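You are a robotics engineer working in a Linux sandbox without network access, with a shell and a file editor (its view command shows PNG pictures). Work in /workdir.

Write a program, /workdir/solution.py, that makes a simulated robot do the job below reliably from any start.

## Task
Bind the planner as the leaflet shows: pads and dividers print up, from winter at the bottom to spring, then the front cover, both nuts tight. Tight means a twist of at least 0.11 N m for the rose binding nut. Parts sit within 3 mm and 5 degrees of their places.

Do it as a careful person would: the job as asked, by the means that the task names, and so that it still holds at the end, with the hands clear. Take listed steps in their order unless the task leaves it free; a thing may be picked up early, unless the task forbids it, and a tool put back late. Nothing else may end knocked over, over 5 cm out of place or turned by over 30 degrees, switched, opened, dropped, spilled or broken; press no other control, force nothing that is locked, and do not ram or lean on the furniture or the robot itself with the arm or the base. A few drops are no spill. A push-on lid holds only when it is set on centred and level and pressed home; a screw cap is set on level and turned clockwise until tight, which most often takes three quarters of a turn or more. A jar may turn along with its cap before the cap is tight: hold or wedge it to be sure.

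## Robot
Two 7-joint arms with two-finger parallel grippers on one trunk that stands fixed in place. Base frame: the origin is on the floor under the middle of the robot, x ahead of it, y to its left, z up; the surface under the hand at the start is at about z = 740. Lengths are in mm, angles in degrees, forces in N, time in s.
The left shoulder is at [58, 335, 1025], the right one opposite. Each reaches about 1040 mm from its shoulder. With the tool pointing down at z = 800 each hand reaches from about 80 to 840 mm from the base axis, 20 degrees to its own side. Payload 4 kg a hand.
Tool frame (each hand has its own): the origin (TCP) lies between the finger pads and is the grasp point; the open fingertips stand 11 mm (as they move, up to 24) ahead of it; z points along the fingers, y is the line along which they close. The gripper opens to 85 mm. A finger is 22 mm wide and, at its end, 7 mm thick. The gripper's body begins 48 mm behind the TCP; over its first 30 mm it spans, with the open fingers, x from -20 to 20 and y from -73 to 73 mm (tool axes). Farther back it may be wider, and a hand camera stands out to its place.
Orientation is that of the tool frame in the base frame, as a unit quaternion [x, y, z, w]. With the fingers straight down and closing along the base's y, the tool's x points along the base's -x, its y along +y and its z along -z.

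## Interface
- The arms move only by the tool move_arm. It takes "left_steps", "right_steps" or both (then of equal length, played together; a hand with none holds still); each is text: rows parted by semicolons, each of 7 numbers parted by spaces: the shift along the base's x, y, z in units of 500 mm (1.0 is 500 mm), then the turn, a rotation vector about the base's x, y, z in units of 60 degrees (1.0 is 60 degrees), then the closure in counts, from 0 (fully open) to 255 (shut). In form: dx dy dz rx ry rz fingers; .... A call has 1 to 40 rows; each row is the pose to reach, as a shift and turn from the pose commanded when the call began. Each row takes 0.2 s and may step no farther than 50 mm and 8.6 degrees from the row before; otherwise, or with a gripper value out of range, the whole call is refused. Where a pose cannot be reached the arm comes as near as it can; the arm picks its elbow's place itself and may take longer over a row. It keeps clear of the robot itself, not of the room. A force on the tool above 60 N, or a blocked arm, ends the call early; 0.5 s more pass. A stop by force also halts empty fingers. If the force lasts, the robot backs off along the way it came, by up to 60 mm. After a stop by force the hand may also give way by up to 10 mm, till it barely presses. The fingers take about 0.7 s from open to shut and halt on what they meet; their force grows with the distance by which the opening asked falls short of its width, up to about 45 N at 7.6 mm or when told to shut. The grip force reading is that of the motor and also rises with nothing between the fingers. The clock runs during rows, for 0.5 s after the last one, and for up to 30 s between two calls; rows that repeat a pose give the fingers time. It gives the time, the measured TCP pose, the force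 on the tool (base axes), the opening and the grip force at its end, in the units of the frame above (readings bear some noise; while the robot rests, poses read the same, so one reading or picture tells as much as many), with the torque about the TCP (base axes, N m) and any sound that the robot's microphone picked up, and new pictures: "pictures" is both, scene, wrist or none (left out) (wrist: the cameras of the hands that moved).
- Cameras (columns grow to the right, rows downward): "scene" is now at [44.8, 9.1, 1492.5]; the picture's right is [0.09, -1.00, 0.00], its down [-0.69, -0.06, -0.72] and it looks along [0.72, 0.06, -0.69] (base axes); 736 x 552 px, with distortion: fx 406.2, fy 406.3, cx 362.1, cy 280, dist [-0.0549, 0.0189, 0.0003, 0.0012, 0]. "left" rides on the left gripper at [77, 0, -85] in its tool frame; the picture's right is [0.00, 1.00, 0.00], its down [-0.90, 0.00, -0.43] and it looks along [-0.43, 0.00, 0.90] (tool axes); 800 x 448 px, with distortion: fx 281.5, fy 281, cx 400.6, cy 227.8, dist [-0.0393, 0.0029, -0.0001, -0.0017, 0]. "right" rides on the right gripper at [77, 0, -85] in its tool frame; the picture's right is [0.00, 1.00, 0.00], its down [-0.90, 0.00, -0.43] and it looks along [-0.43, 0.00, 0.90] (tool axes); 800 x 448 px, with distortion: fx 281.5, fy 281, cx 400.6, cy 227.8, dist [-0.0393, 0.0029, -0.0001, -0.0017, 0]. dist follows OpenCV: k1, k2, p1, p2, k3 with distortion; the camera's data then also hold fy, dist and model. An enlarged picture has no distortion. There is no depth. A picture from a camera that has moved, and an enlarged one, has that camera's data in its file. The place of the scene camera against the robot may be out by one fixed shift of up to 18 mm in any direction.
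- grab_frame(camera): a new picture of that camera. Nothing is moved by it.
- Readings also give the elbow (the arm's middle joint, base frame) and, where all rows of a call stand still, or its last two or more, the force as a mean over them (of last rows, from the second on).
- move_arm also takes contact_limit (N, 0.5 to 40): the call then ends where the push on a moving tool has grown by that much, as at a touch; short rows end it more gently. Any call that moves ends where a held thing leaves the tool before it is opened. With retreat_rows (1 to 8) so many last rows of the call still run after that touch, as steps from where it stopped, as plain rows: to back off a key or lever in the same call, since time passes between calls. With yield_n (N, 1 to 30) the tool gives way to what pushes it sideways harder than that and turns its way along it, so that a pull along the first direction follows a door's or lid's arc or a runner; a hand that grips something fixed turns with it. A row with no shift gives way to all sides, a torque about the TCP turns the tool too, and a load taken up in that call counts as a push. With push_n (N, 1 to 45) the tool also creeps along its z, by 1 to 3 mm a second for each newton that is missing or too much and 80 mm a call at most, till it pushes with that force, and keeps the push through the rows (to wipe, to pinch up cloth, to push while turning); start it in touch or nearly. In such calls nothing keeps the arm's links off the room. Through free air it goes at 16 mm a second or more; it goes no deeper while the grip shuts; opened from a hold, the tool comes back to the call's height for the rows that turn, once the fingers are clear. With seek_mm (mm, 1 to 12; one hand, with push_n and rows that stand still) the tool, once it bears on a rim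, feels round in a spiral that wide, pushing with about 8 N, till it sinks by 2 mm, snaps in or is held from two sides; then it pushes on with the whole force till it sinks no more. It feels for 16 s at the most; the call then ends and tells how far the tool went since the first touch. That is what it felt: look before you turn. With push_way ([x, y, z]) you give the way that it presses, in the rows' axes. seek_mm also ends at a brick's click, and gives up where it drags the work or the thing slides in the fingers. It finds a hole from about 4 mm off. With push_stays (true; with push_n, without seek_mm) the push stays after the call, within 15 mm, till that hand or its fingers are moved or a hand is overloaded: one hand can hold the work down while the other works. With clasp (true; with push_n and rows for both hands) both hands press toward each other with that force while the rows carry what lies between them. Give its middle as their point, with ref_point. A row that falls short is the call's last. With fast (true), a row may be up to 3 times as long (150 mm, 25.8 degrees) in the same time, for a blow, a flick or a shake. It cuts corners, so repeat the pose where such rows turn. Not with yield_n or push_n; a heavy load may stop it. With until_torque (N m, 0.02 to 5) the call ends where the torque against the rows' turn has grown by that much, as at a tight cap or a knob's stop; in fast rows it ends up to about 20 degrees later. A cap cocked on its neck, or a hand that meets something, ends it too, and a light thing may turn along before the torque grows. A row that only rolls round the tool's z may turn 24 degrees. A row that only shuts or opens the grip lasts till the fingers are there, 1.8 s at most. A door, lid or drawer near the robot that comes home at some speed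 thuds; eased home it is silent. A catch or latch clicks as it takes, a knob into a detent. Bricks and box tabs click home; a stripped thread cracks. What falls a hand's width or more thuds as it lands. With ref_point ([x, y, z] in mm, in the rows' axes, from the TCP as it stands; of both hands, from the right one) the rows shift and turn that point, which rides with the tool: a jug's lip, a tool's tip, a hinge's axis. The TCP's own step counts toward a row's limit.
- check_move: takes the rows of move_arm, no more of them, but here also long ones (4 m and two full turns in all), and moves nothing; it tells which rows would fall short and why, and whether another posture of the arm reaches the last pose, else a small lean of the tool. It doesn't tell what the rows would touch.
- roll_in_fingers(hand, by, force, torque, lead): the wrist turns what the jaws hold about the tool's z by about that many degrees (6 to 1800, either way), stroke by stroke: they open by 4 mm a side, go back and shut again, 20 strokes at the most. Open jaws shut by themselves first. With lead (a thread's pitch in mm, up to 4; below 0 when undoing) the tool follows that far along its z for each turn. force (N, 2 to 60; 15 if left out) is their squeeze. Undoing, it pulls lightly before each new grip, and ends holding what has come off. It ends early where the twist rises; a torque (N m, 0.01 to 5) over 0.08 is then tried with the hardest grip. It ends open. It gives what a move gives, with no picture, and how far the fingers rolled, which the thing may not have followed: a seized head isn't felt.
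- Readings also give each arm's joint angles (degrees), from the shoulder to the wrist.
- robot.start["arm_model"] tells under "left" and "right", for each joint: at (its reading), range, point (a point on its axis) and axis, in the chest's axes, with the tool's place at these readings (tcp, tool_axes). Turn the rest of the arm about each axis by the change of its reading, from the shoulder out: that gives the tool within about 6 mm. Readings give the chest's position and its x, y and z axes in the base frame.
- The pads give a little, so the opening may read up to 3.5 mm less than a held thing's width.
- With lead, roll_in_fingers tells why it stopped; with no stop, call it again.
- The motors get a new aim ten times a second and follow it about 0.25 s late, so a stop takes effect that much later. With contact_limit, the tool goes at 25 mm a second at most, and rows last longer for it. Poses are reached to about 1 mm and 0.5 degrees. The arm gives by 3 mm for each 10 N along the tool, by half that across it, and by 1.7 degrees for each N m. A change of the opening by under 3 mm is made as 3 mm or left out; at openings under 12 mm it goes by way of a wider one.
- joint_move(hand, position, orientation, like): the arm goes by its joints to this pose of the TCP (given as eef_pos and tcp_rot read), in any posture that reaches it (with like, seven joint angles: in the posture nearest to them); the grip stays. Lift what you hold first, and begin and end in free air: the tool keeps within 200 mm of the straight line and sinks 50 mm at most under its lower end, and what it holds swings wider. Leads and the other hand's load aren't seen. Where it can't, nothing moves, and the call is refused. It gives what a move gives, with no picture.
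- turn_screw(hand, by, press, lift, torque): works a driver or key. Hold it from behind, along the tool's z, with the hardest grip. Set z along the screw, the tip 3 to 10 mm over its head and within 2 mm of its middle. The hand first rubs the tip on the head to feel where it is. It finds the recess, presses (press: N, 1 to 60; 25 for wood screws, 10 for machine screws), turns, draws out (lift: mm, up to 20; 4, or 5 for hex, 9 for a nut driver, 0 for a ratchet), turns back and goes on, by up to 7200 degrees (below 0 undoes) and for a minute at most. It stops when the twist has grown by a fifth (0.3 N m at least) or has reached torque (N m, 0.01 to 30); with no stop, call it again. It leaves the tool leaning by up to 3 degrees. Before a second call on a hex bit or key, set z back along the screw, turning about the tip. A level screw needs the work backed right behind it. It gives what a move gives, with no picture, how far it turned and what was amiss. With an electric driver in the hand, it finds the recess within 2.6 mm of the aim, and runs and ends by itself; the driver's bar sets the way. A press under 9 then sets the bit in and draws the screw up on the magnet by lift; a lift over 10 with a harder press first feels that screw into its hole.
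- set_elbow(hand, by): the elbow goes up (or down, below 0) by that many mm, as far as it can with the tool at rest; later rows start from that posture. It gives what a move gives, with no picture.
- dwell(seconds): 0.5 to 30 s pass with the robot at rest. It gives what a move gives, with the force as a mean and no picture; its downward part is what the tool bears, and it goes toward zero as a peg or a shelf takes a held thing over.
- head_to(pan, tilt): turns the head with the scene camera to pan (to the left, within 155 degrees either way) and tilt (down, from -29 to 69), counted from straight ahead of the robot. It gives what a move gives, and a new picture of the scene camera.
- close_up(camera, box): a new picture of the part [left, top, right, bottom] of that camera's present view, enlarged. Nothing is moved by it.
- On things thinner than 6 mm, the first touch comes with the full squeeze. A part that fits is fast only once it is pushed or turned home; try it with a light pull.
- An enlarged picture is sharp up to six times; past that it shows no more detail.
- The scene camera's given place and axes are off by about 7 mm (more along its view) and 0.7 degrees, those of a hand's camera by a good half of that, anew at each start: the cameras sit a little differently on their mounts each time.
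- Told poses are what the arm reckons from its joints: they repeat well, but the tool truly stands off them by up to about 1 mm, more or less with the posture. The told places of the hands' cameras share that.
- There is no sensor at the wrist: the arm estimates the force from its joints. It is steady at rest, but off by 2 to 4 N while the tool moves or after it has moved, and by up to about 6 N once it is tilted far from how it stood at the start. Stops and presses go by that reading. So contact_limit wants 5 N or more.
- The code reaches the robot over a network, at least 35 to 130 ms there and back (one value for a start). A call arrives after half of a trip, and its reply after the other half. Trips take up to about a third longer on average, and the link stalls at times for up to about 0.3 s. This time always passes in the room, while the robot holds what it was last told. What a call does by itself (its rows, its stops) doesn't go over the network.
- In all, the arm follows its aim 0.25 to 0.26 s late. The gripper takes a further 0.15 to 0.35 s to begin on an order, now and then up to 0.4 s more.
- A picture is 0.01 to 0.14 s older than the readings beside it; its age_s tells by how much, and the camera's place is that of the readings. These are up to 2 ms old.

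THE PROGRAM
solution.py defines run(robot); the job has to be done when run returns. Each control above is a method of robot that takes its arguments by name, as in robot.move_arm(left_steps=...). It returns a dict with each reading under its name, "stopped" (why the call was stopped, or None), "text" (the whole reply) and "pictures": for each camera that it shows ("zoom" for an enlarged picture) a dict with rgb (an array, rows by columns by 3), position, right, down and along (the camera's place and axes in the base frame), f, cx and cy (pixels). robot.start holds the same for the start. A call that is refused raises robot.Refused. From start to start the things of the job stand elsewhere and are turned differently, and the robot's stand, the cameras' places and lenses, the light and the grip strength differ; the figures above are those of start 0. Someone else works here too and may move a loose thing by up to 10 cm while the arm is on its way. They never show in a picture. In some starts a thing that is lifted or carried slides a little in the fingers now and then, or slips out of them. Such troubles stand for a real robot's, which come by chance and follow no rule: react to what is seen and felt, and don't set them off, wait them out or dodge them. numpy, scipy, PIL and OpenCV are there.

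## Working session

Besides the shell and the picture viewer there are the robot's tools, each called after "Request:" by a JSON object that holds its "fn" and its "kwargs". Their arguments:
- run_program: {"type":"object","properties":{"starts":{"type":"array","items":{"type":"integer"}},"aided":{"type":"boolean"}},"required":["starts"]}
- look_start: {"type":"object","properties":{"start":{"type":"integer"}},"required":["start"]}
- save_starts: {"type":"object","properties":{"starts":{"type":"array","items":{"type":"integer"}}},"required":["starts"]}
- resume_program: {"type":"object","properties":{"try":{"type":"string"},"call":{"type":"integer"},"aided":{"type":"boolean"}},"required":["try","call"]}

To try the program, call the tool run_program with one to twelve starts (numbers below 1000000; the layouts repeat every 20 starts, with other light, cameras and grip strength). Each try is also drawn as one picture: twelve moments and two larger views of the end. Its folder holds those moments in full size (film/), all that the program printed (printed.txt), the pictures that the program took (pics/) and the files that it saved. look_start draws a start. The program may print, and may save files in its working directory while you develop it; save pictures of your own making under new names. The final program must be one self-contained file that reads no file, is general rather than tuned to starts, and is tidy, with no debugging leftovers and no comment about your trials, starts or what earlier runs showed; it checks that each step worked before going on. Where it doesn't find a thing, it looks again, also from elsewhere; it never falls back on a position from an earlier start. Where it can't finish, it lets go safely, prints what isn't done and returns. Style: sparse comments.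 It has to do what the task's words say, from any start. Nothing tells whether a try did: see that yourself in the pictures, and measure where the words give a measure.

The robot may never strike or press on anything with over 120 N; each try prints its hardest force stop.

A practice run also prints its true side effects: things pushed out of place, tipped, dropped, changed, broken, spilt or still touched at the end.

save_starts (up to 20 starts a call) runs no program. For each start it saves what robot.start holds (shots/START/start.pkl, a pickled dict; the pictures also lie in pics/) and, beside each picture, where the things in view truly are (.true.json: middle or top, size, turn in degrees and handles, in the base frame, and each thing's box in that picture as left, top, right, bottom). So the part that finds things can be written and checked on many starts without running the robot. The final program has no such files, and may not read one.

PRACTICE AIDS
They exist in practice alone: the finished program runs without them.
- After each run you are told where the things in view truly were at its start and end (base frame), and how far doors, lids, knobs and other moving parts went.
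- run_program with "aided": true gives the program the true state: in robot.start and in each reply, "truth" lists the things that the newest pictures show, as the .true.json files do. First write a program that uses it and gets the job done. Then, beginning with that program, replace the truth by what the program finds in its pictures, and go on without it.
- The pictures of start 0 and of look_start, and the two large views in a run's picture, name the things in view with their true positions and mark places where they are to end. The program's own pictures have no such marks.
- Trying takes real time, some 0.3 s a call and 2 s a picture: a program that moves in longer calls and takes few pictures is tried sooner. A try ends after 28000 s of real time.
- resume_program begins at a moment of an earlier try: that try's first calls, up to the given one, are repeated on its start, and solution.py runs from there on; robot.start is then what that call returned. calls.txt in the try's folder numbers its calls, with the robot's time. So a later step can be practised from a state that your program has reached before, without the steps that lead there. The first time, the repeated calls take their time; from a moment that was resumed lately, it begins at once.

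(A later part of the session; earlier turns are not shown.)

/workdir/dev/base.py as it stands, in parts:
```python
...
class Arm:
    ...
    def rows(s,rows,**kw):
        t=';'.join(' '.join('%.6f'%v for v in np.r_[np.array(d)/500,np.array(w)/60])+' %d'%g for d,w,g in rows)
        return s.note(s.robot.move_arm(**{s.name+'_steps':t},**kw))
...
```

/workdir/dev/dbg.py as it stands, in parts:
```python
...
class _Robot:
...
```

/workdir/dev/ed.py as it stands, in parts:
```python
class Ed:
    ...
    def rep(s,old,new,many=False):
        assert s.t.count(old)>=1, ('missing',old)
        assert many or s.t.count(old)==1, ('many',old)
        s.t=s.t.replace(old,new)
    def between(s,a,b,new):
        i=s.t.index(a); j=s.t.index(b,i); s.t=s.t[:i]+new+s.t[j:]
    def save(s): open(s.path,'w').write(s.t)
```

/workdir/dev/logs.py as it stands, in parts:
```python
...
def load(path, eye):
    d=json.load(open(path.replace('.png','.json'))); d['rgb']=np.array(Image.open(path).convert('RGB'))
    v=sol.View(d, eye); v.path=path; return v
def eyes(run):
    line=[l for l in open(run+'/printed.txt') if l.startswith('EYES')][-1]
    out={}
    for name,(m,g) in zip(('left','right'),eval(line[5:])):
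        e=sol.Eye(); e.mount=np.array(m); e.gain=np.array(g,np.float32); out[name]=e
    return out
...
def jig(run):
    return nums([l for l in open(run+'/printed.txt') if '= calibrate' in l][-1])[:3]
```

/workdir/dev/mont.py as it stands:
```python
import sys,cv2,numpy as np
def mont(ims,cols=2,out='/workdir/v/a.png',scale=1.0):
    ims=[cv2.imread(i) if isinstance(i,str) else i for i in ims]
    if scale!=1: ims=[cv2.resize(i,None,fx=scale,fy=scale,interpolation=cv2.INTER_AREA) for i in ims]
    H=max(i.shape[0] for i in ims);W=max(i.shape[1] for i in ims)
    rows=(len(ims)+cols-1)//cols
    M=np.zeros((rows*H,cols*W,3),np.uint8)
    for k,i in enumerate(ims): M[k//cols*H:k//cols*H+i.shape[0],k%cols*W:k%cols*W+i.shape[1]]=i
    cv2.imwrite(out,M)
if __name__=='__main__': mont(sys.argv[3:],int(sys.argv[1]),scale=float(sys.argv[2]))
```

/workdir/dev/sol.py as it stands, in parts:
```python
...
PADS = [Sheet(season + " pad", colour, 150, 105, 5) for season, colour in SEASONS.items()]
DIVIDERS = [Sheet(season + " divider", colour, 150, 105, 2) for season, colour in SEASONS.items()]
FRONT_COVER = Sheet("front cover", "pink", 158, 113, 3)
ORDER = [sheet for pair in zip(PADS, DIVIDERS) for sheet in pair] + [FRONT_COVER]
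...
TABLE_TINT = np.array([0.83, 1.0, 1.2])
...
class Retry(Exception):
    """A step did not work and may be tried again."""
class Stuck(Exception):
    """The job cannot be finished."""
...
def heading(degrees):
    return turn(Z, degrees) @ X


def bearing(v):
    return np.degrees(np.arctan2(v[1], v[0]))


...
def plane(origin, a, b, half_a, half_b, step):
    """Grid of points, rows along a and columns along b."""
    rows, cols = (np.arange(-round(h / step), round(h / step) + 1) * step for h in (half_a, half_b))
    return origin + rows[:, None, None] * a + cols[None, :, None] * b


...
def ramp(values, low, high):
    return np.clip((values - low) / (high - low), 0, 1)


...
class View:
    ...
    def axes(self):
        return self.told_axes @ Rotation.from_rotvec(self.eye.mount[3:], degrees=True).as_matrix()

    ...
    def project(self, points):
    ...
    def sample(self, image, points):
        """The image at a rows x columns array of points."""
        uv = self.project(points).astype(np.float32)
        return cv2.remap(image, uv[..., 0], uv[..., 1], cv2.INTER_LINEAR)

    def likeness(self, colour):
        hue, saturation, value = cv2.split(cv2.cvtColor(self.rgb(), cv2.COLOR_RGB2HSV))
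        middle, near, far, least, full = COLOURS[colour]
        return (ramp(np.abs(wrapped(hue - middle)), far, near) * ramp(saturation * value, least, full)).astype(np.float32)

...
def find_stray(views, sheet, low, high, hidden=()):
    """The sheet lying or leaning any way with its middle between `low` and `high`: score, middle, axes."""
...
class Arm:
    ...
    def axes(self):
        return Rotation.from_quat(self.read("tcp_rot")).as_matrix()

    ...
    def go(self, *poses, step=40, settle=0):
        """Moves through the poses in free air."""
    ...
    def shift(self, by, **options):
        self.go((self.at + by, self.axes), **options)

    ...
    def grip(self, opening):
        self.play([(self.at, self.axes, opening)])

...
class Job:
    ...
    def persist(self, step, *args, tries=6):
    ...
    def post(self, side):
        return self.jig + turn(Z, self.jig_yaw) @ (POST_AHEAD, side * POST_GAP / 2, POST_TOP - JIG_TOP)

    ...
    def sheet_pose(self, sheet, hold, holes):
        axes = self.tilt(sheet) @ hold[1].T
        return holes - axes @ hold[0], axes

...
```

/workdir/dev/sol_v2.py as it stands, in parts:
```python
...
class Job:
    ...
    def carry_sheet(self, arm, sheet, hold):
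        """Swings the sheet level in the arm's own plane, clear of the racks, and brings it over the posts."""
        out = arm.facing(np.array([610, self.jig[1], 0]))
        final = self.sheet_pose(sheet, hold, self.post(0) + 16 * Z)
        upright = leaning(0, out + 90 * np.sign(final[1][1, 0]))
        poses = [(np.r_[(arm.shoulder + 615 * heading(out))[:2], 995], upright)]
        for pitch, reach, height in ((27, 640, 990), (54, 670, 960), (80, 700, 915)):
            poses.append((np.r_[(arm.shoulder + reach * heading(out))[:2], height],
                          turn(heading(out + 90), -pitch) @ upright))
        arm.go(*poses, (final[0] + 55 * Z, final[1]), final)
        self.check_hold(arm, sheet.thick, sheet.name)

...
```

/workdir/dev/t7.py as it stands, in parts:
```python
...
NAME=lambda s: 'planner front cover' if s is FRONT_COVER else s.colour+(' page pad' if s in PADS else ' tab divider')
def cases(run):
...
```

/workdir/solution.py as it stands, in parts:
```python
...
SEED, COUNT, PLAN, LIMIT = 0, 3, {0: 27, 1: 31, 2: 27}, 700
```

```bash
cd /workdir; cat dev/dbg.py; echo ------; cat dev/e10.py; echo -----; cat dev/t7.py; ls runs/017_start18 runs/017_start18/pics | head -80
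```

```text
# ======== development logging
import time as _time, traceback as _tb
np.set_printoptions(precision=2, suppress=True, linewidth=250)
_N = [0]
def _short(v):
    if isinstance(v, (tuple, list)) and not hasattr(v, "_fields"): return "(" + ", ".join(_short(x) for x in list(v)[:5]) + ")"
    if isinstance(v, dict): return "{..}"
    if isinstance(v, (float, np.floating)): return "%.2f" % v
    if isinstance(v, Sheet): return v.name
    if isinstance(v, Arm): return v.name
    if isinstance(v, np.ndarray): return str(v).replace("\n", "")
    if isinstance(v, (Job, Rack, View)): return "-"
    return str(v)
def _wrap(f, name, before=False):
    def g(*a, **k):
        if before: print("##", name, _short(a[1:]))
        r = f(*a, **k)
        if not before or r is not None: print("   =", name, _short(r))
        return r
    return g
for _n in "find_jig calibrate find_slots find_edge find_holes find_tip sheet_rise shows_print find_nuts find_nut_face shows_bore find_nut_on_edge find_stray find_table_edge".split():
    globals()[_n] = _wrap(globals()[_n], _n)
for _n in "survey bind mount_nut tighten_nut nut_level inspect_nut pick_nut rearrange_nut clear_hands refind_rack free_spot in_slot read_sheet plan_face_grip lift_sheet hand_over plan_drag drag_spot".split():
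    if hasattr(Job, _n): setattr(Job, _n, _wrap(getattr(Job, _n), _n, _n != "nut_level"))
class _Robot:
    def __init__(s, r): s._r = r; s.start = r.start; s.Refused = r.Refused
    def __getattr__(s, n):
        f = getattr(s._r, n)
        def g(**k):
            try: r = f(**k)
            except s.Refused as e: print("REFUSED", n, e); raise
            _N[0] += 1
            h = k.get("hand") or ("left" if "left_steps" in k else "right" if "right_steps" in k else None)
            if n == "check_move": print("%3d check" % _N[0], h, r["text"][:200].replace("\n", " "))
            elif h:
                g_ = lambda key: np.array(r[h + "_" + key])
                print("%3d t=%.1f %s %s p%s q%s F%s T%s w%.1f g%.0f %s" % (_N[0], r["clock"], n[:4], h[0], g_("eef_pos"), g_("joint angles").round().astype(int), g_("wrist_force"), g_("ft_torque"), g_("gripper_width"), g_("finger_force"), "STOP " + r["stopped"] if r["stopped"] else ""))
                for line in r["text"].splitlines():
                    if any(w in line for w in ("heard", "sound", "crack", "thud", "click")): print("   SOUND", line)
            else: print("%3d pic %s %s" % (_N[0], n, k.get("camera")))
            s.truth = r.get("truth") or getattr(s, "__dict__").get("truth")
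            if isinstance(s.truth, dict): s.truth = s.truth["things"]
            return r
        return g
_calibrate = calibrate
def calibrate(views, eyes, *a):
    r = _calibrate(views, eyes, *a)
    print("EYES", [(e.mount.round(3).tolist(), e.gain.round(3).tolist()) for e in eyes]); return r
_run = run
def run(robot): _run(_Robot(robot))

_finish = _run
def run(robot):
    try: _finish(_Robot(robot))
    finally: print(" " * 2500)
------


ROWS = {}
def arm_drop(job, robot, plan):
    """plan: sheet index -> row of the carry at which the fingers open"""
    carry = Job.carry_sheet
    def carry_sheet(self, sheet, arm, hold):
        row = plan.pop(ORDER.index(sheet), None)
        if row is None: return carry(self, sheet, arm, hold)
        play, left = arm.play, [row]
        def cut(rows, *a, **k):
            n = left[0]; left[0] -= len(rows)
            if n >= len(rows): return play(rows, *a, **k)
            print("## DROP", sheet.name, "row", row, "at", rows[n][0])
            play(rows[:n] + [(p, r, 30) for p, r, _ in rows[n:n + 3]])
            raise Retry("dropped on purpose")
        arm.play = cut
        try: carry(self, sheet, arm, hold)
        finally: arm.play = play
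    Job.carry_sheet = carry_sheet
    locate = Job.locate_sheet
    def locate_sheet(self, sheet):
        r = locate(self, sheet)
        name = 'planner front cover' if sheet is FRONT_COVER else sheet.colour + (' page pad' if sheet in PADS else ' tab divider')
        print("## located", r[0], "tilt %.0f yaw %.0f" % (np.degrees(np.arccos(min(1, r[1][2, 2]))), bearing(r[1][:, 0]) % 180), "nuts", self.loose_nuts,
              "TRUTH", [(t["centre"], t["yaw"], t["tilt"]) for t in robot.truth or [] if t["name"] in (name, "rose binding nut")])
        return r
    Job.locate_sheet = locate_sheet
def run(robot):
    robot = _Robot(robot)
    job = Job(robot)
    bind = Job.locate_sheet
    def capped(self, sheet):
        if max(a.reply["clock"] for a in self.arms) > LIMIT: raise Stuck("test time is up")
        return bind(self, sheet)
    Job.locate_sheet = capped
    rng = np.random.default_rng(int(abs(robot.start["left_eef_pos"][0] * 10)) + SEED)
    arm_drop(job, robot, PLAN or {k: int(rng.integers(0, 36)) for k in range(9)})
    try:
        job.persist(job.survey)
        for sheet in ORDER[:COUNT]:
            job.persist(job.bind, sheet)
            job.to_do.remove(sheet.name)
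        print("## ALL DONE")
    except Stuck as e:
        print("Stopped:", e)
    finally: print(" " * 2500)
-----
import sys,time,cv2
from logs import *
from sol import *
np.set_printoptions(precision=1,suppress=True,linewidth=200)
NAME=lambda s: 'planner front cover' if s is FRONT_COVER else s.colour+(' page pad' if s in PADS else ' tab divider')
def cases(run):
    E=eyes(run); ev=events(run); k=0; pending=[]; views=[]; truth={}
    for l in open(run+'/printed.txt'):
        if l.startswith('## drop'):
            n=l[8:].rsplit(' ',1)[0].strip(); pending.append(next((s for s in ORDER if s.name==n),DIVIDERS[0]))
        if re.match(r'\s*\d+ pic',l): last=ev[k]; k+=1
        if l.startswith('TRUTH'):
            views.append(load(last[0],E[last[1]])); truth.update({t[0]:t for t in eval(l[6:])})
            if len(views)==6:
                for s in pending: yield s,views,dict(truth)
                pending=[]; views=[]
if __name__=='__main__':
  tiles=[]
  for run in sys.argv[1:]:
    J=jig(run)
    for s,views,truth in cases(run):
        hidden=[]
        for o in ORDER:
            if o is not s and o.colour==s.colour and NAME(o) in truth:
                t=truth[NAME(o)]
                if t[3]==90: hidden.append(np.array([np.array(t[1])+heading(t[2])*a*80+Z*b*62+heading(t[2]+90)*c*4 for a in(-1,1) for b in(-1,1) for c in (-1,1)]))
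        if s is FRONT_COVER: hidden.append(np.array([J+[a*62,b*84,0] for a in(-1,1) for b in(-1,1)]))
        print("edge",find_table_edge(views,J),end=" "); t0=time.time()
        sc,m,R=find_stray(views,s,np.array([490,J[1]-450,738.]),np.array([860,J[1]+450,880.]),hidden)
        t=truth.get(NAME(s))
        print(run[-7:],s.name.ljust(15),'%.2f'%sc,m,'err',m-t[1],'tilt %.0f/%.0f'%(np.degrees(np.arccos(abs(R[2,2]))),t[3]),'yaw %.0f/%.0f'%(bearing(R[:,0])%180,t[2]%180),'%.1fs'%(time.time()-t0))
        v=min(views,key=lambda v:np.linalg.norm(v.at-m-[-30,0,0])); im=(v.raw*255).astype(np.uint8).copy()
        cs=v.project(m+np.array([[a*s.length/2,b*s.depth/2,0] for a,b in((1,1),(1,-1),(-1,-1),(-1,1))])@R.T)
        cv2.polylines(im,[cs.round().astype(np.int32)],True,(255,0,0),1)
        c=np.clip(v.project(m).astype(int),140,[660,308]); tiles.append(im[c[1]-140:c[1]+140,c[0]-140:c[0]+140])
  while len(tiles)%5: tiles.append(tiles[0]*0)
  Image.fromarray(np.vstack([np.hstack(tiles[i:i+5]) for i in range(0,len(tiles),5)])).save('/workdir/v/a.png')
runs/017_start18:
calls.txt
film
film.png
pics
printed.txt
solution.py

runs/017_start18/pics:
000_left.json
000_left.png
000_right.json
000_right.png
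000_scene.json
000_scene.png
006_left.json
006_left.png
008_right.json
008_right.png
011_left.json
011_left.png
013_left.json
013_left.png
015_right.json
015_right.png
018_right.json
018_right.png
020_zoom.json
020_zoom.png
023_zoom.json
023_zoom.png
025_zoom.json
025_zoom.png
026_zoom.json
026_zoom.png
031_zoom.json
031_zoom.png
034_zoom.json
034_zoom.png
036_zoom.json
036_zoom.png
037_zoom.json
037_zoom.png
043_right.json
043_right.png
046_right.json
046_right.png
059_zoom.json
059_zoom.png
063_left.json
063_left.png
065_left.json
065_left.png
067_left.json
067_left.png
071_right.json
071_right.png
073_right.json
073_right.png
076_right.json
076_right.png
080_left.json
080_left.png
082_left.json
082_left.png
084_left.json
084_left.png
088_right.json
088_right.png
090_right.json
090_right.png
093_right.json
093_right.png
```

```bash
cd /workdir/dev; R=../runs/017_start18/pics; python3 mont.py 3 0.8 $R/063_left.png $R/065_left.png $R/067_left.png $R/071_right.png $R/073_right.png $R/076_right.png $R/080_left.png $R/082_left.png $R/088_right.png; cat logs.py
```

```text
import json, glob, re, numpy as np
from PIL import Image
import sol
def load(path, eye):
    d=json.load(open(path.replace('.png','.json'))); d['rgb']=np.array(Image.open(path).convert('RGB'))
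    v=sol.View(d, eye); v.path=path; return v
def eyes(run):
    line=[l for l in open(run+'/printed.txt') if l.startswith('EYES')][-1]
    out={}
    for name,(m,g) in zip(('left','right'),eval(line[5:])):
        e=sol.Eye(); e.mount=np.array(m); e.gain=np.array(g,np.float32); out[name]=e
    return out
def nums(s): return np.array([float(x) for x in re.findall(r'-?\d+\.?\d*(?:e-?\d+)?',s)])
def events(run):
    """yields (picture path, camera, following result lines, section)"""
    files=sorted((f for f in glob.glob(run+'/pics/*.png') if not f.split('/')[-1].startswith('000')), key=lambda f:int(f.split('/')[-1].split('_')[0]))
    out=[]; sec=''; k=0
    for l in open(run+'/printed.txt'):
        if l.startswith('## bind') or l.startswith('## mount') or l.startswith('## drop'): sec=l.strip()
        m=re.match(r'\s*\d+ pic (\w+) (\w+)',l)
        if m and m.group(1) in('close_up','grab_frame'):
            out.append([files[k],m.group(2),[],sec]); k+=1
        elif l.startswith('   =') and out: out[-1][2].append(l.strip())
    return out
def jig(run):
    return nums([l for l in open(run+'/printed.txt') if '= calibrate' in l][-1])[:3]
```

View /workdir/v/a.png

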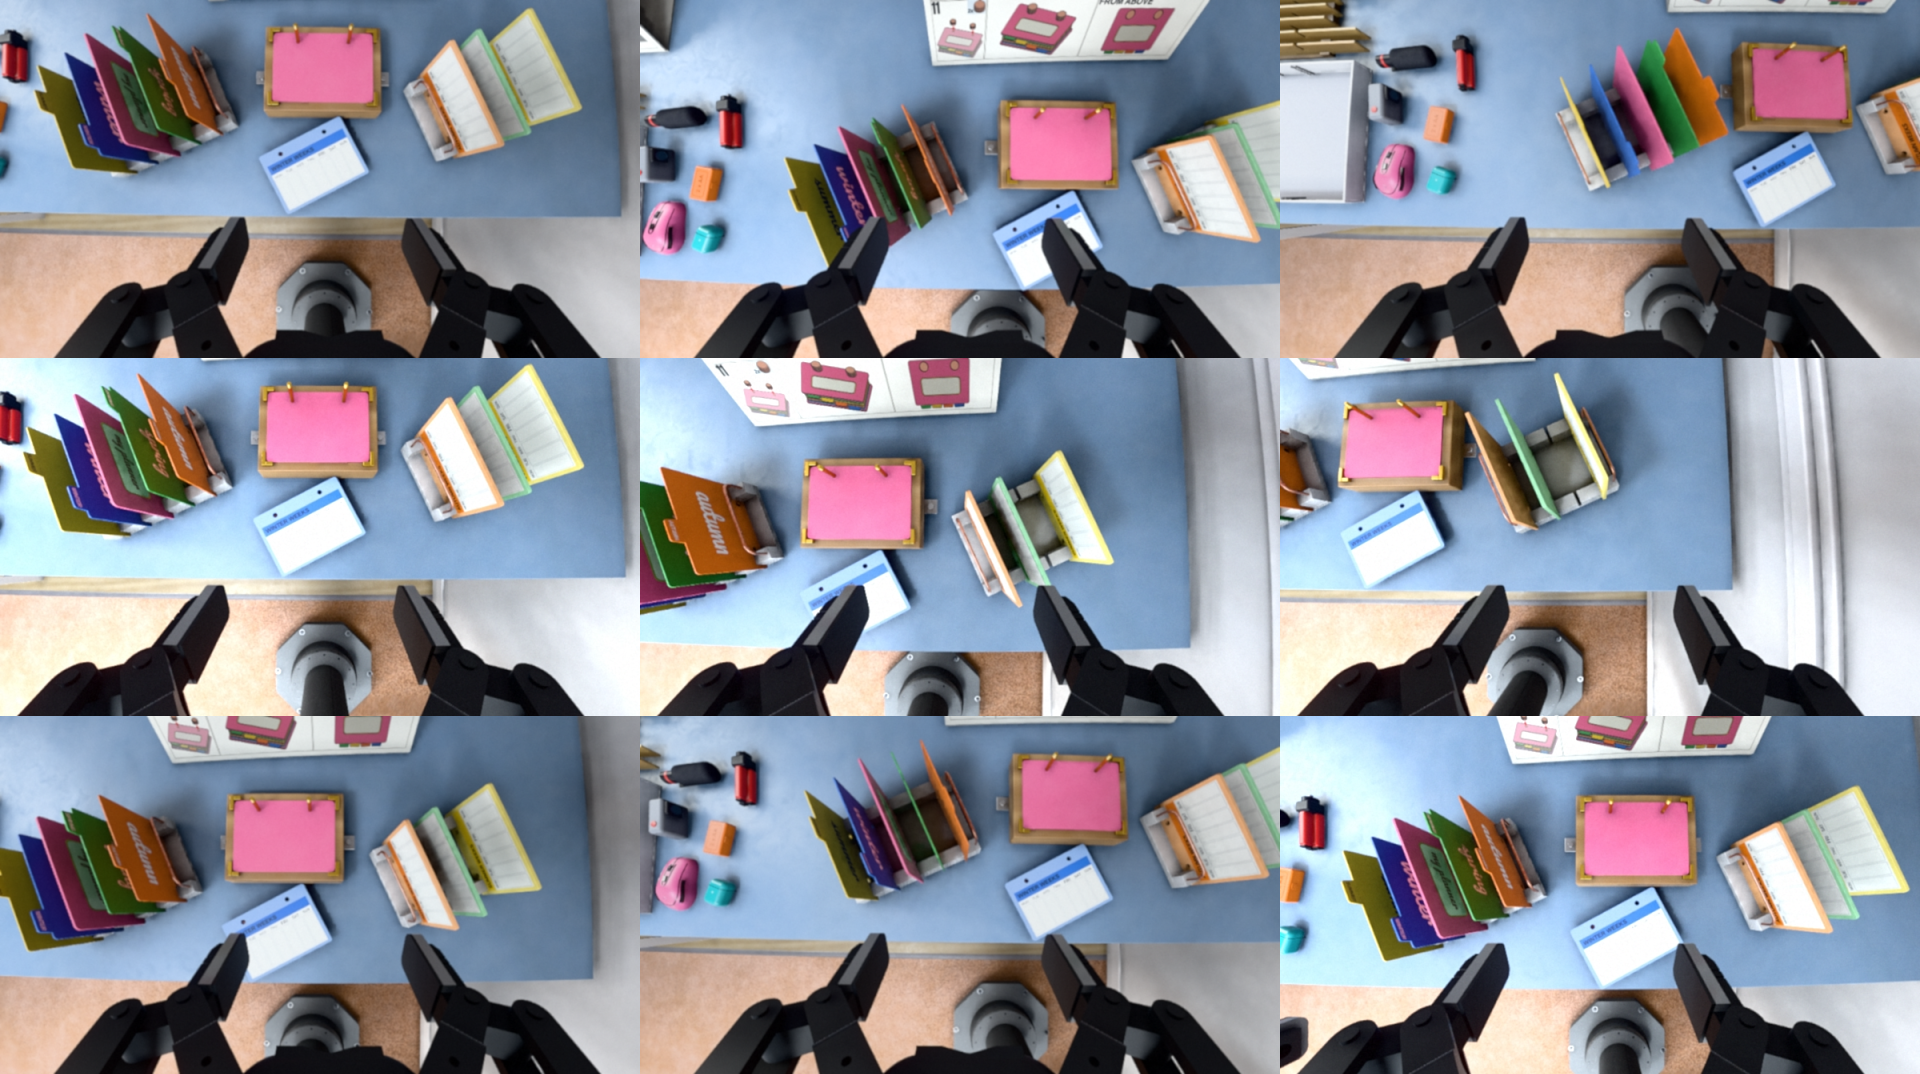

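```bash
cd /workdir/dev; cat > t8.py <<'E'
import sys
from logs import *
from sol import *
import cv2
run='../runs/017_start18'; E=eyes(run)
vs=[load(run+'/pics/%s.png'%n,E[n.split('_')[1]]) for n in '063_left 065_left 067_left 071_right 073_right 076_right'.split()]
tiles=[]
m=np.array([605,30,755.])
for v in vs:
    g=plane(m,-X,-Y,110,110,0.7)
    rgb=v.sample(v.rgb(),g); like=v.sample(v.likeness('blue'),g)
    white=ramp(rgb.min(2),0.3,0.5)*ramp(np.ptp(rgb,axis=2),0.2,0.12)
    tiles.append(np.vstack([rgb,np.dstack([like]*3),np.dstack([white]*3)]))
    print(v.sample(cv2.cvtColor(v.rgb(),cv2.COLOR_RGB2HSV),np.array([[[650,30,757.],[560,-80,740]]])))
Image.fromarray((np.clip(np.hstack(tiles),0,1)*255).astype(np.uint8)).save('/workdir/v/a.png')
E
python3 t8.py
```

```text
[[[217.7843       0.4888637    0.9208691 ]
  [212.97348      0.30317298   0.7127548 ]]]
[[[218.13815      0.40434247   0.9125315 ]
  [213.30643      0.3018613    0.7262489 ]]]
[[[217.0323      0.478932    0.8921461]
  [213.20337     0.3119219   0.6244439]]]
[[[205.2035       0.3552298    0.95146793]
  [212.37665      0.28279442   0.8170426 ]]]
[[[206.29083      0.29081377   0.9540888 ]
  [212.34326      0.25988585   0.83531725]]]
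[[[195.97014      0.22010283   0.96045166]
  [212.66689      0.24993107   0.88407326]]]
```

View /workdir/v/a.png

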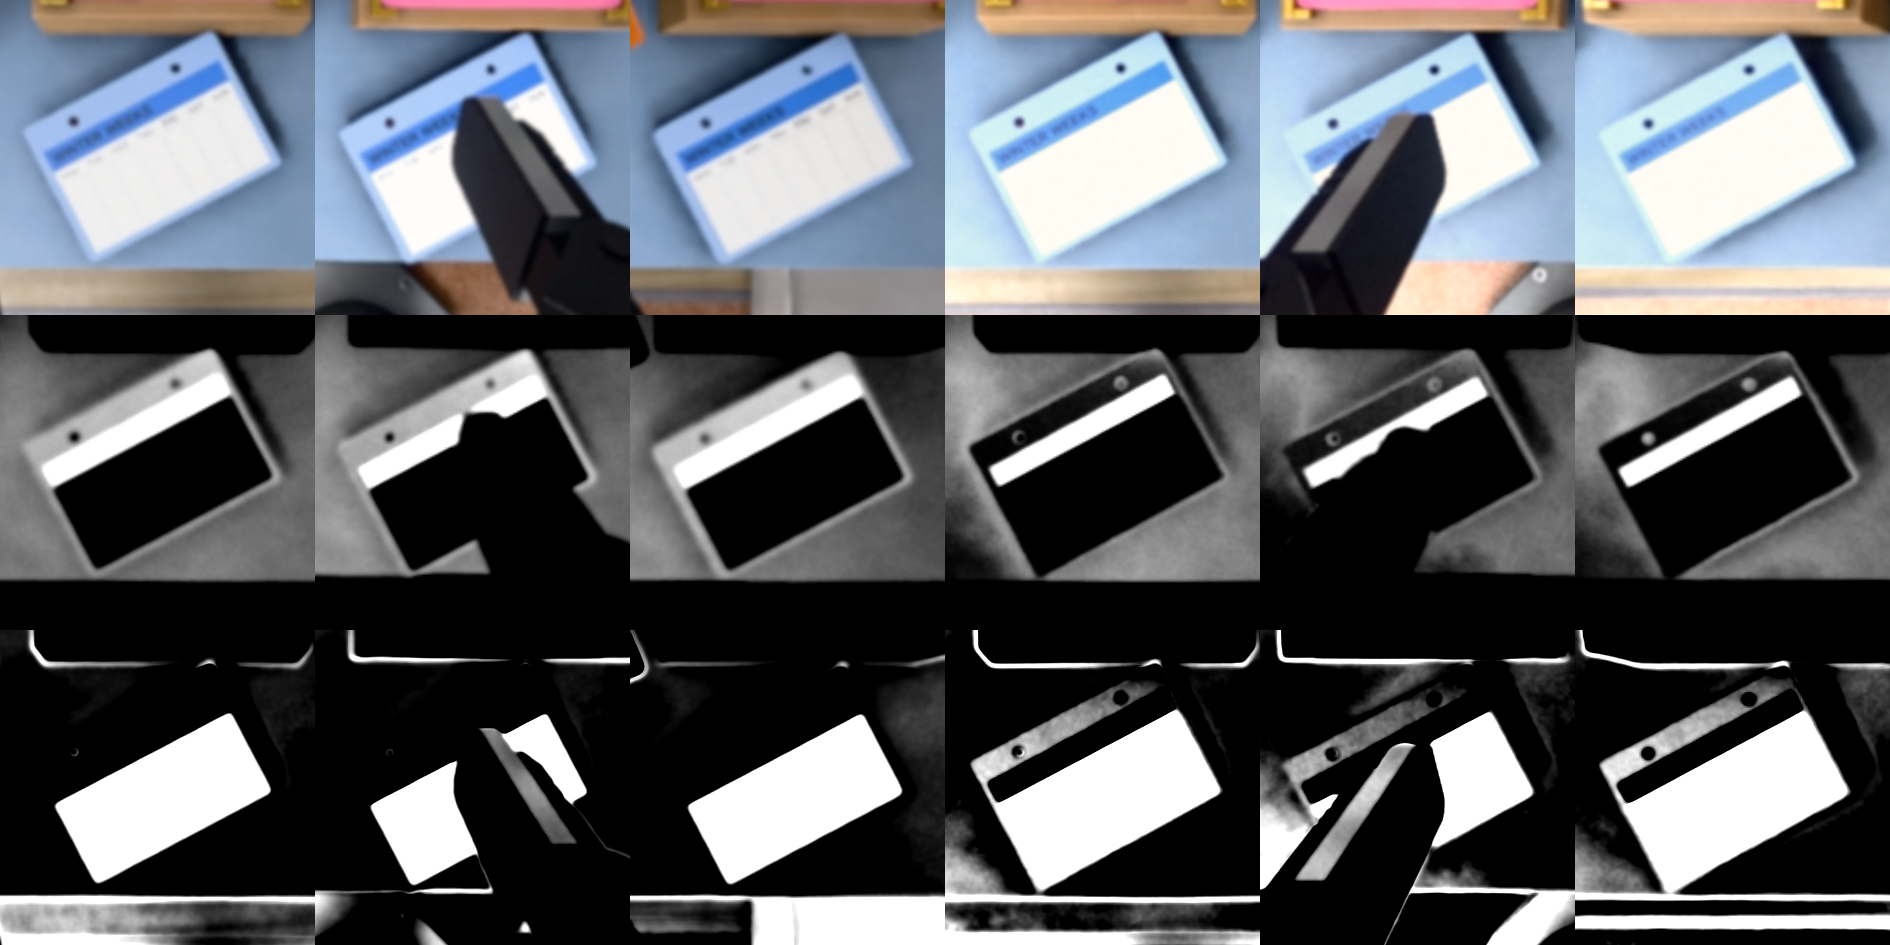

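```bash
cd /workdir/dev; cat > p1.py <<'E'
from ed import Ed
e=Ed()
e.rep('''    def rescaled(self, points, factor):''','''    def paleness(self):
        """How much lighter than the table round it each pixel is, unless it is strongly coloured."""
        rgb = self.rgb() + 1e-3
        table = ramp(np.abs(np.log(rgb / rgb[..., 1:2] / TABLE_TINT)).max(2), 0.15, 0.08) + 1e-3
        light, weight = (cv2.blur(layer, (241, 241)) for layer in (table * rgb[..., 1], table))
        return ramp(rgb[..., 1] * weight / light, 1.04, 1.18) * ramp(np.ptp(rgb, axis=2), 0.5, 0.35)

    def rescaled(self, points, factor):''')
e.between('''    maps = []
    for view in views:
        colour, rgb = view.likeness(sheet.colour) **''','''    body = plane(''','''    maps = []
    for view in views:
        colour, rgb, pale = view.likeness(sheet.colour), view.rgb(), view.paleness()
        if sheet.colour != "blue":
            colour = colour ** 0.5
        elif sheet in PADS:
            colour = np.maximum(ramp(colour, 0.6, 1), pale * ramp(rgb[..., 2] - rgb[..., 0], 0, 0.08))
        for corners in hidden:
            cv2.fillConvexPoly(colour, cv2.convexHull(view.project(corners).astype(np.int32)), 0)
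        white = np.maximum(pale, ramp(rgb.min(2), 0.3, 0.5) * ramp(np.ptp(rgb, axis=2), 0.2, 0.12))
        face = np.maximum(colour, 0.8 * white * (sheet not in DIVIDERS))
        maps.append(np.dstack([colour, face, rgb[..., ::2]]).astype(np.float32))
''')
e.save()
E
cat ed.py; cp sol.py sol_v3.py; python3 p1.py; sed -n '/^def find_stray/,/body = /p' sol.py
cat > t8.py <<'E'
import sys
from logs import *
from sol import *
import cv2
np.set_printoptions(precision=1,suppress=True,linewidth=200)
run='../runs/017_start18'; E=eyes(run)
vs=[load(run+'/pics/%s.png'%n,E[n.split('_')[1]]) for n in '063_left 065_left 067_left 071_right 073_right 076_right'.split()]
tiles=[]
for v in vs[::2]+vs[-1:]:
    tiles.append(np.hstack([v.rgb(),np.dstack([v.paleness()]*3)]))
Image.fromarray((np.clip(np.vstack(tiles),0,1)*255).astype(np.uint8)).save('/workdir/v/b.png')
J=jig(run)
for vv in (vs,vs[3:],vs[:3]):
  sc,m,R=find_stray(vv,PADS[0],np.array([490,J[1]-480,738.]),J+(110,480,110),[])
  print(sc,m,np.degrees(np.arccos(abs(R[2,2]))),bearing(R[:,0])%180)
E
python3 t8.py; python3 t7.py ../runs/013* ../runs/014*
```

```text
class Ed:
    def __init__(s, path='sol.py'): s.path=path; s.t=open(path).read()
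    def rep(s,old,new,many=False):
        assert s.t.count(old)>=1, ('missing',old)
        assert many or s.t.count(old)==1, ('many',old)
        s.t=s.t.replace(old,new)
    def between(s,a,b,new):
        i=s.t.index(a); j=s.t.index(b,i); s.t=s.t[:i]+new+s.t[j:]
    def save(s): open(s.path,'w').write(s.t)
def find_stray(views, sheet, low, high, hidden=()):
    """The sheet lying or leaning any way with its middle between `low` and `high`: score, middle, axes."""
    maps = []
    for view in views:
        colour, rgb, pale = view.likeness(sheet.colour), view.rgb(), view.paleness()
        if sheet.colour != "blue":
            colour = colour ** 0.5
        elif sheet in PADS:
            colour = np.maximum(ramp(colour, 0.6, 1), pale * ramp(rgb[..., 2] - rgb[..., 0], 0, 0.08))
        for corners in hidden:
            cv2.fillConvexPoly(colour, cv2.convexHull(view.project(corners).astype(np.int32)), 0)
        white = np.maximum(pale, ramp(rgb.min(2), 0.3, 0.5) * ramp(np.ptp(rgb, axis=2), 0.2, 0.12))
        face = np.maximum(colour, 0.8 * white * (sheet not in DIVIDERS))
        maps.append(np.dstack([colour, face, rgb[..., ::2]]).astype(np.float32))
    body = plane(np.zeros(3), X, Y, 48, 24, 24).reshape(-1, 3)
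0.7603452205657959 [611.2  33.5 755.4] 0.7996409182467117 117.86265330718614
0.31731676310300827 [601.4   2.8 755.9] 1.3761053469025804 28.636482896005326
0.7723722457885742 [611.   33.6 755.6] 0.37186487368394144 117.7736676797379
edge 524.51 start12 winter divider  0.58 [601.3  22.6 743.8] err [6.3 0.6 2.8] tilt 1/0 yaw 93/93 2.9s
edge 575.59 start11 summer pad      0.56 [ 708.  -162.9  775.9] err [-0.   0.1  0.9] tilt 37/141 yaw 174/174 3.0s
edge 575.59 start11 spring divider  0.72 [641.9   5.8 747.8] err [-6.1  4.8  0.8] tilt 5/175 yaw 54/54 2.8s
edge 574.59 start11 winter pad      0.89 [630.5 -38.7 751.6] err [-0.5  0.3  1.6] tilt 6/5 yaw 119/119 2.8s
edge 574.59 start11 autumn divider  0.64 [589.  -30.1 749.8] err [ 4.  -4.1  0.8] tilt 6/5 yaw 54/54 3.0s
edge 526.18 start16 summer pad      0.98 [ 640.2 -234.2  742.6] err [ 0.2 -1.2  0.6] tilt 1/180 yaw 151/152 3.0s
edge 526.18 start16 winter divider  0.06 [590.1 269.9 814.4] err [369.1 384.9 772.4] tilt 85/31 yaw 141/163 3.2s
edge 526.18 start16 spring pad      0.75 [553.   51.1 742.8] err [ 1.  -0.9  0.8] tilt 1/0 yaw 20/20 3.2s
edge 524.18 start16 autumn divider  0.76 [562.6 -60.  746.8] err [ 5.6 -5.  -1.2] tilt 5/5 yaw 47/48 3.0s
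edge 525.04 start18 summer pad      1.02 [645.7 -83.1 765.1] err [-0.3 -0.1  0.1] tilt 18/162 yaw 14/14 2.9s
edge 525.04 start18 winter divider  0.61 [642.6  84.6 765.4] err [2.6 6.6 1.4] tilt 16/164 yaw 157/158 2.8s
edge 527.04 start18 spring pad      0.62 [528.9 -11.4 744.4] err [-0.1  0.6  1.4] tilt 11/13 yaw 114/114 2.7s
edge 528.04 start18 autumn divider  0.85 [606.2 -12.3 763.7] err [ 6.2 -4.3  0.7] tilt 13/13 yaw 62/62 2.6s
edge 525.5 _start9 winter pad      0.32 [593.7 -25.1 796.2] err [0.7 0.9 3.2] tilt 88/90 yaw 139/138 2.6s
edge 525.5 _start9 summer divider  0.57 [674.7 326.3 865.2] err [ 0.7  7.3 -2.8] tilt 6/174 yaw 178/178 2.6s
edge 524.5 _start9 spring pad      0.70 [582.2  56.9 752.6] err [ 0.2 -0.1  2.6] tilt 6/6 yaw 141/141 2.5s
```

View /workdir/v/b.png

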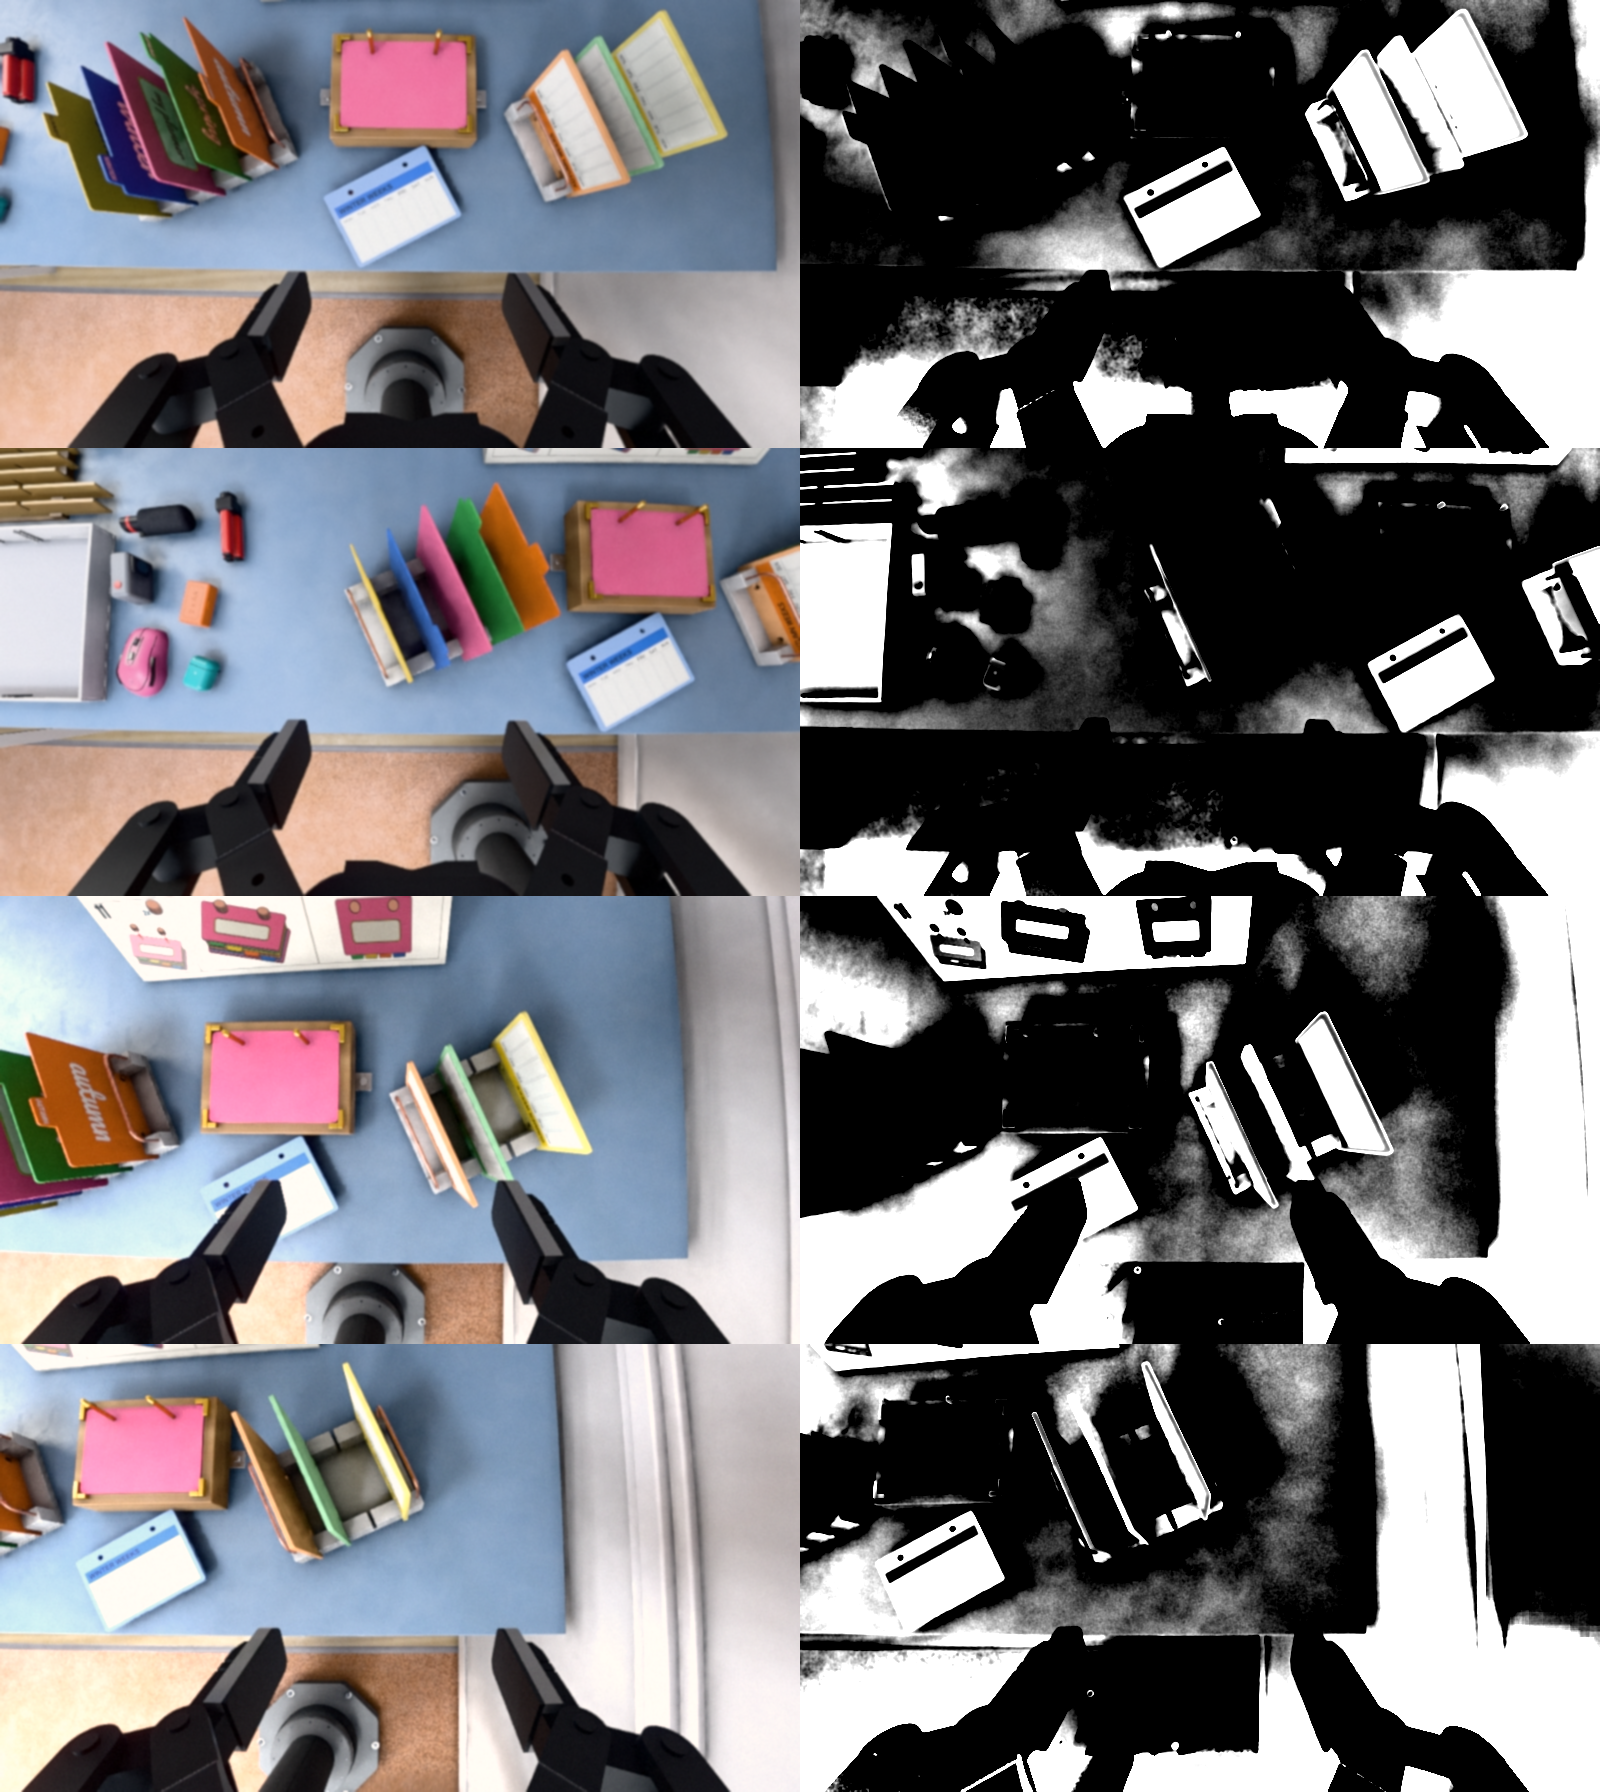

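```bash
cd /workdir/dev; sed -i 's/pale \* ramp(rgb\[..., 2\] - rgb\[..., 0\], 0, 0.08))/pale * ramp(rgb[..., 2] - rgb[..., 0], -0.12, 0.04))/' sol.py; python3 t8.py; python3 t7.py ../runs/013* ../runs/014* | grep winter
cat > t9.py <<'E'
# false positives: search for sheets that are not there
import sys
from t7 import *
for run in sys.argv[1:]:
    J=jig(run); seen=0
    for s,views,truth in cases(run):
        if id(views)==seen: continue
        seen=id(views)
        t=truth.get(NAME(PADS[0]))
        hidden=[]
        for nm in (NAME(PADS[0]),NAME(DIVIDERS[0])):
            t=truth.get(nm)
            if t and t[3]==90: hidden.append(np.array([np.array(t[1])+heading(t[2])*a*80+Z*b*62+heading(t[2]+90)*c*4 for a in(-1,1) for b in(-1,1) for c in (-1,1)]))
        if len(hidden)==2:
            sc,m,R=find_stray(views,PADS[0],np.array([490,J[1]-480,738.]),J+(110,480,110),hidden)
            print(run[-7:],'false %.2f'%sc,m,'tilt %.0f'%np.degrees(np.arccos(abs(R[2,2]))))
E
python3 t9.py ../runs/013* ../runs/014*
```

```text
0.7625078260898591 [611.2  33.7 756.1] 0.879448741634903 117.90149280982727
0.5686950907111168 [611.3  34.2 754.7] 0.8500835864589511 117.57419383577917
0.7718298584222794 [611.   33.9 756. ] 0.7472805078584556 117.66553696601808
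edge 524.51 start12 winter divider  0.58 [601.3  22.6 743.8] err [6.3 0.6 2.8] tilt 1/0 yaw 93/93 3.0s
edge 574.59 start11 winter pad      0.98 [630.6 -38.6 751.5] err [-0.4  0.4  1.5] tilt 6/5 yaw 119/119 3.0s
edge 526.18 start16 winter divider  0.06 [590.1 269.9 814.4] err [369.1 384.9 772.4] tilt 85/31 yaw 141/163 2.8s
edge 525.04 start18 winter divider  0.61 [642.6  84.6 765.4] err [2.6 6.6 1.4] tilt 16/164 yaw 157/158 2.9s
edge 525.5 _start9 winter pad      0.32 [593.3 -25.8 793.9] err [0.3 0.2 0.9] tilt 88/90 yaw 139/138 2.9s
start11 false 0.55 [641.3   5.7 748.2] tilt 5
_start9 false 0.27 [ 690.2 -154.8  799.2] tilt 77
```

```bash
cd /workdir/dev; sed -i 's/pale \* ramp(rgb\[..., 2\] - rgb\[..., 0\], -0.12, 0.04))/pale * ramp(rgb[..., 2] - rgb[..., :2].max(2), -0.1, 0.04))/' sol.py; python3 t8.py; python3 t7.py ../runs/013* ../runs/014* | grep "winter pad"; python3 t9.py ../runs/013* ../runs/014*; grep -n "carry_sheet\|thread_sheet" sol.py; cat brief.sh
```

```text
0.7398479027407511 [611.1  33.6 756. ] 0.662472622431751 117.80519490234049
0.3084302768111229 [600.8   2.6 756.5] 1.2646173825478897 28.388883896295965
0.7703557461500168 [610.8  33.7 756. ] 0.658978825638271 117.65412664071896
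edge 574.59 start11 winter pad      0.91 [630.7 -38.7 751.4] err [-0.3  0.3  1.4] tilt 5/5 yaw 119/119 2.8s
edge 525.5 _start9 winter pad      0.31 [593.5 -24.7 796.1] err [0.5 1.3 3.1] tilt 88/90 yaw 138/138 2.8s
start11 false 0.19 [626.  112.2 754.3] tilt 16
_start9 false 0.27 [ 843.4 -390.2  887.9] tilt 63
904:            self.carry_sheet(sheet, *taken)
905:            self.thread_sheet(sheet, *taken)
987:    def carry_sheet(self, sheet, arm, hold):
1003:    def thread_sheet(self, sheet, arm, hold):
#!/bin/bash
# condensed log
grep -E "^##|Trying|While|STOP|SOUND|REFUSED|Stopped|bound|Traceback|Error|= plan_|= drag_spot|= in_slot" "$1/printed.txt" | grep -vE "carry_sheet|thread_sheet|## in_slot|## clear_hands|## plan_|## drag_spot|## read_sheet|## lift_sheet|as much as was asked" | sed -E 's/ T\[[^]]*\]//; s/array//g; s/  +/ /g' | cut -c1-${2:-200}
```

```bash
cd /workdir/dev; sed -i 's/rgb\[..., :2\].max(2), -0.1, 0.04))/rgb[..., :2].max(2), -0.1, 0))/' sol.py; python3 t8.py; python3 t7.py ../runs/013* ../runs/014* | grep "winter pad"; python3 t9.py ../runs/013* ../runs/014*
cat > e10.py <<'E'


def arm_drop(job, robot, plan):
    """plan: sheet index -> row of the carry at which the fingers open, or (dx, dy, dz) off the posts' tips"""
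    carry = Job.carry_sheet
    def carry_sheet(self, sheet, arm, hold):
        row = plan.pop(ORDER.index(sheet), None)
        if row is None: return carry(self, sheet, arm, hold)
        if isinstance(row, tuple):
            carry(self, sheet, arm, hold)
            arm.go(self.sheet_pose(sheet, hold, self.post(0) + np.array(row, float)), settle=1)
            print("## DROP", sheet.name, "over the posts", row)
            arm.grip(sheet.thick + 9)
            arm.shift(-45 * arm.axes[:, 2], step=25)
            raise Retry("dropped on purpose")
        play, left = arm.play, [row]
        def cut(rows, *a, **k):
            n = left[0]; left[0] -= len(rows)
            if n >= len(rows): return play(rows, *a, **k)
            print("## DROP", sheet.name, "row", row, "at", rows[n][0])
            play(rows[:n] + [(p, r, 30) for p, r, _ in rows[n:n + 3]])
            raise Retry("dropped on purpose")
        arm.play = cut
        try: carry(self, sheet, arm, hold)
        finally: arm.play = play
    Job.carry_sheet = carry_sheet
    locate = Job.locate_sheet
    def locate_sheet(self, sheet):
        r = locate(self, sheet)
        name = 'planner front cover' if sheet is FRONT_COVER else sheet.colour + (' page pad' if sheet in PADS else ' tab divider')
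        print("## located t=%.0f" % max(a.reply["clock"] for a in self.arms), r[0], "tilt %.0f yaw %.0f" % (np.degrees(np.arccos(min(1, r[1][2, 2]))), bearing(r[1][:, 0]) % 180), "nuts", self.loose_nuts,
              "TRUTH", [(t["centre"], t["yaw"], t["tilt"]) for t in robot.truth or [] if t["name"] in (name, "rose binding nut")])
        return r
    Job.locate_sheet = locate_sheet
def run(robot):
    robot = _Robot(robot)
    job = Job(robot)
    bind = Job.locate_sheet
    def capped(self, sheet):
        if max(a.reply["clock"] for a in self.arms) > LIMIT: raise Stuck("test time is up")
        return bind(self, sheet)
    Job.locate_sheet = capped
    rng = np.random.default_rng(int(abs(robot.start["left_eef_pos"][0] * 10)) + SEED)
    def chance():
        if rng.random() < OVER: return tuple(rng.normal(0, 4, 2).round(1)) + (int(rng.integers(5, 17)),)
        return int(rng.integers(*ROWS))
    arm_drop(job, robot, dict(PLAN) or {k: chance() for k in range(9)})
    try:
        job.persist(job.survey)
        for sheet in ORDER[:COUNT]:
            job.persist(job.bind, sheet)
            job.to_do.remove(sheet.name)
        print("## ALL DONE")
    except Stuck as e:
        print("Stopped:", e)
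    finally: print(" " * 2500)
OVER, ROWS = 0.3, (0, 36)
E
(cat sol.py dbg.py e10.py; echo 'SEED, COUNT, PLAN, LIMIT = 0, 3, {0: 27, 1: (4, 3, 10), 2: 31}, 650') > ../solution.py
```

```text
0.796759762934276 [611.1  33.8 756.1] 0.8162743059999916 117.81098839894129
0.5618826374411584 [611.2  34.  754.5] 1.3882097600750438 117.48992928860284
0.8304106742143631 [611.1  33.6 755.5] 0.48139031692654766 117.81743881294794
edge 574.59 start11 winter pad      1.04 [630.7 -38.9 751.5] err [-0.3  0.1  1.5] tilt 5/5 yaw 119/119 2.6s
edge 525.5 _start9 winter pad      0.35 [593.8 -24.8 796.6] err [0.8 1.2 3.6] tilt 88/90 yaw 138/138 2.7s
start11 false 0.30 [498.2  14.6 861.1] tilt 85
_start9 false 0.27 [ 691.9 -105.8  796.5] tilt 75
```

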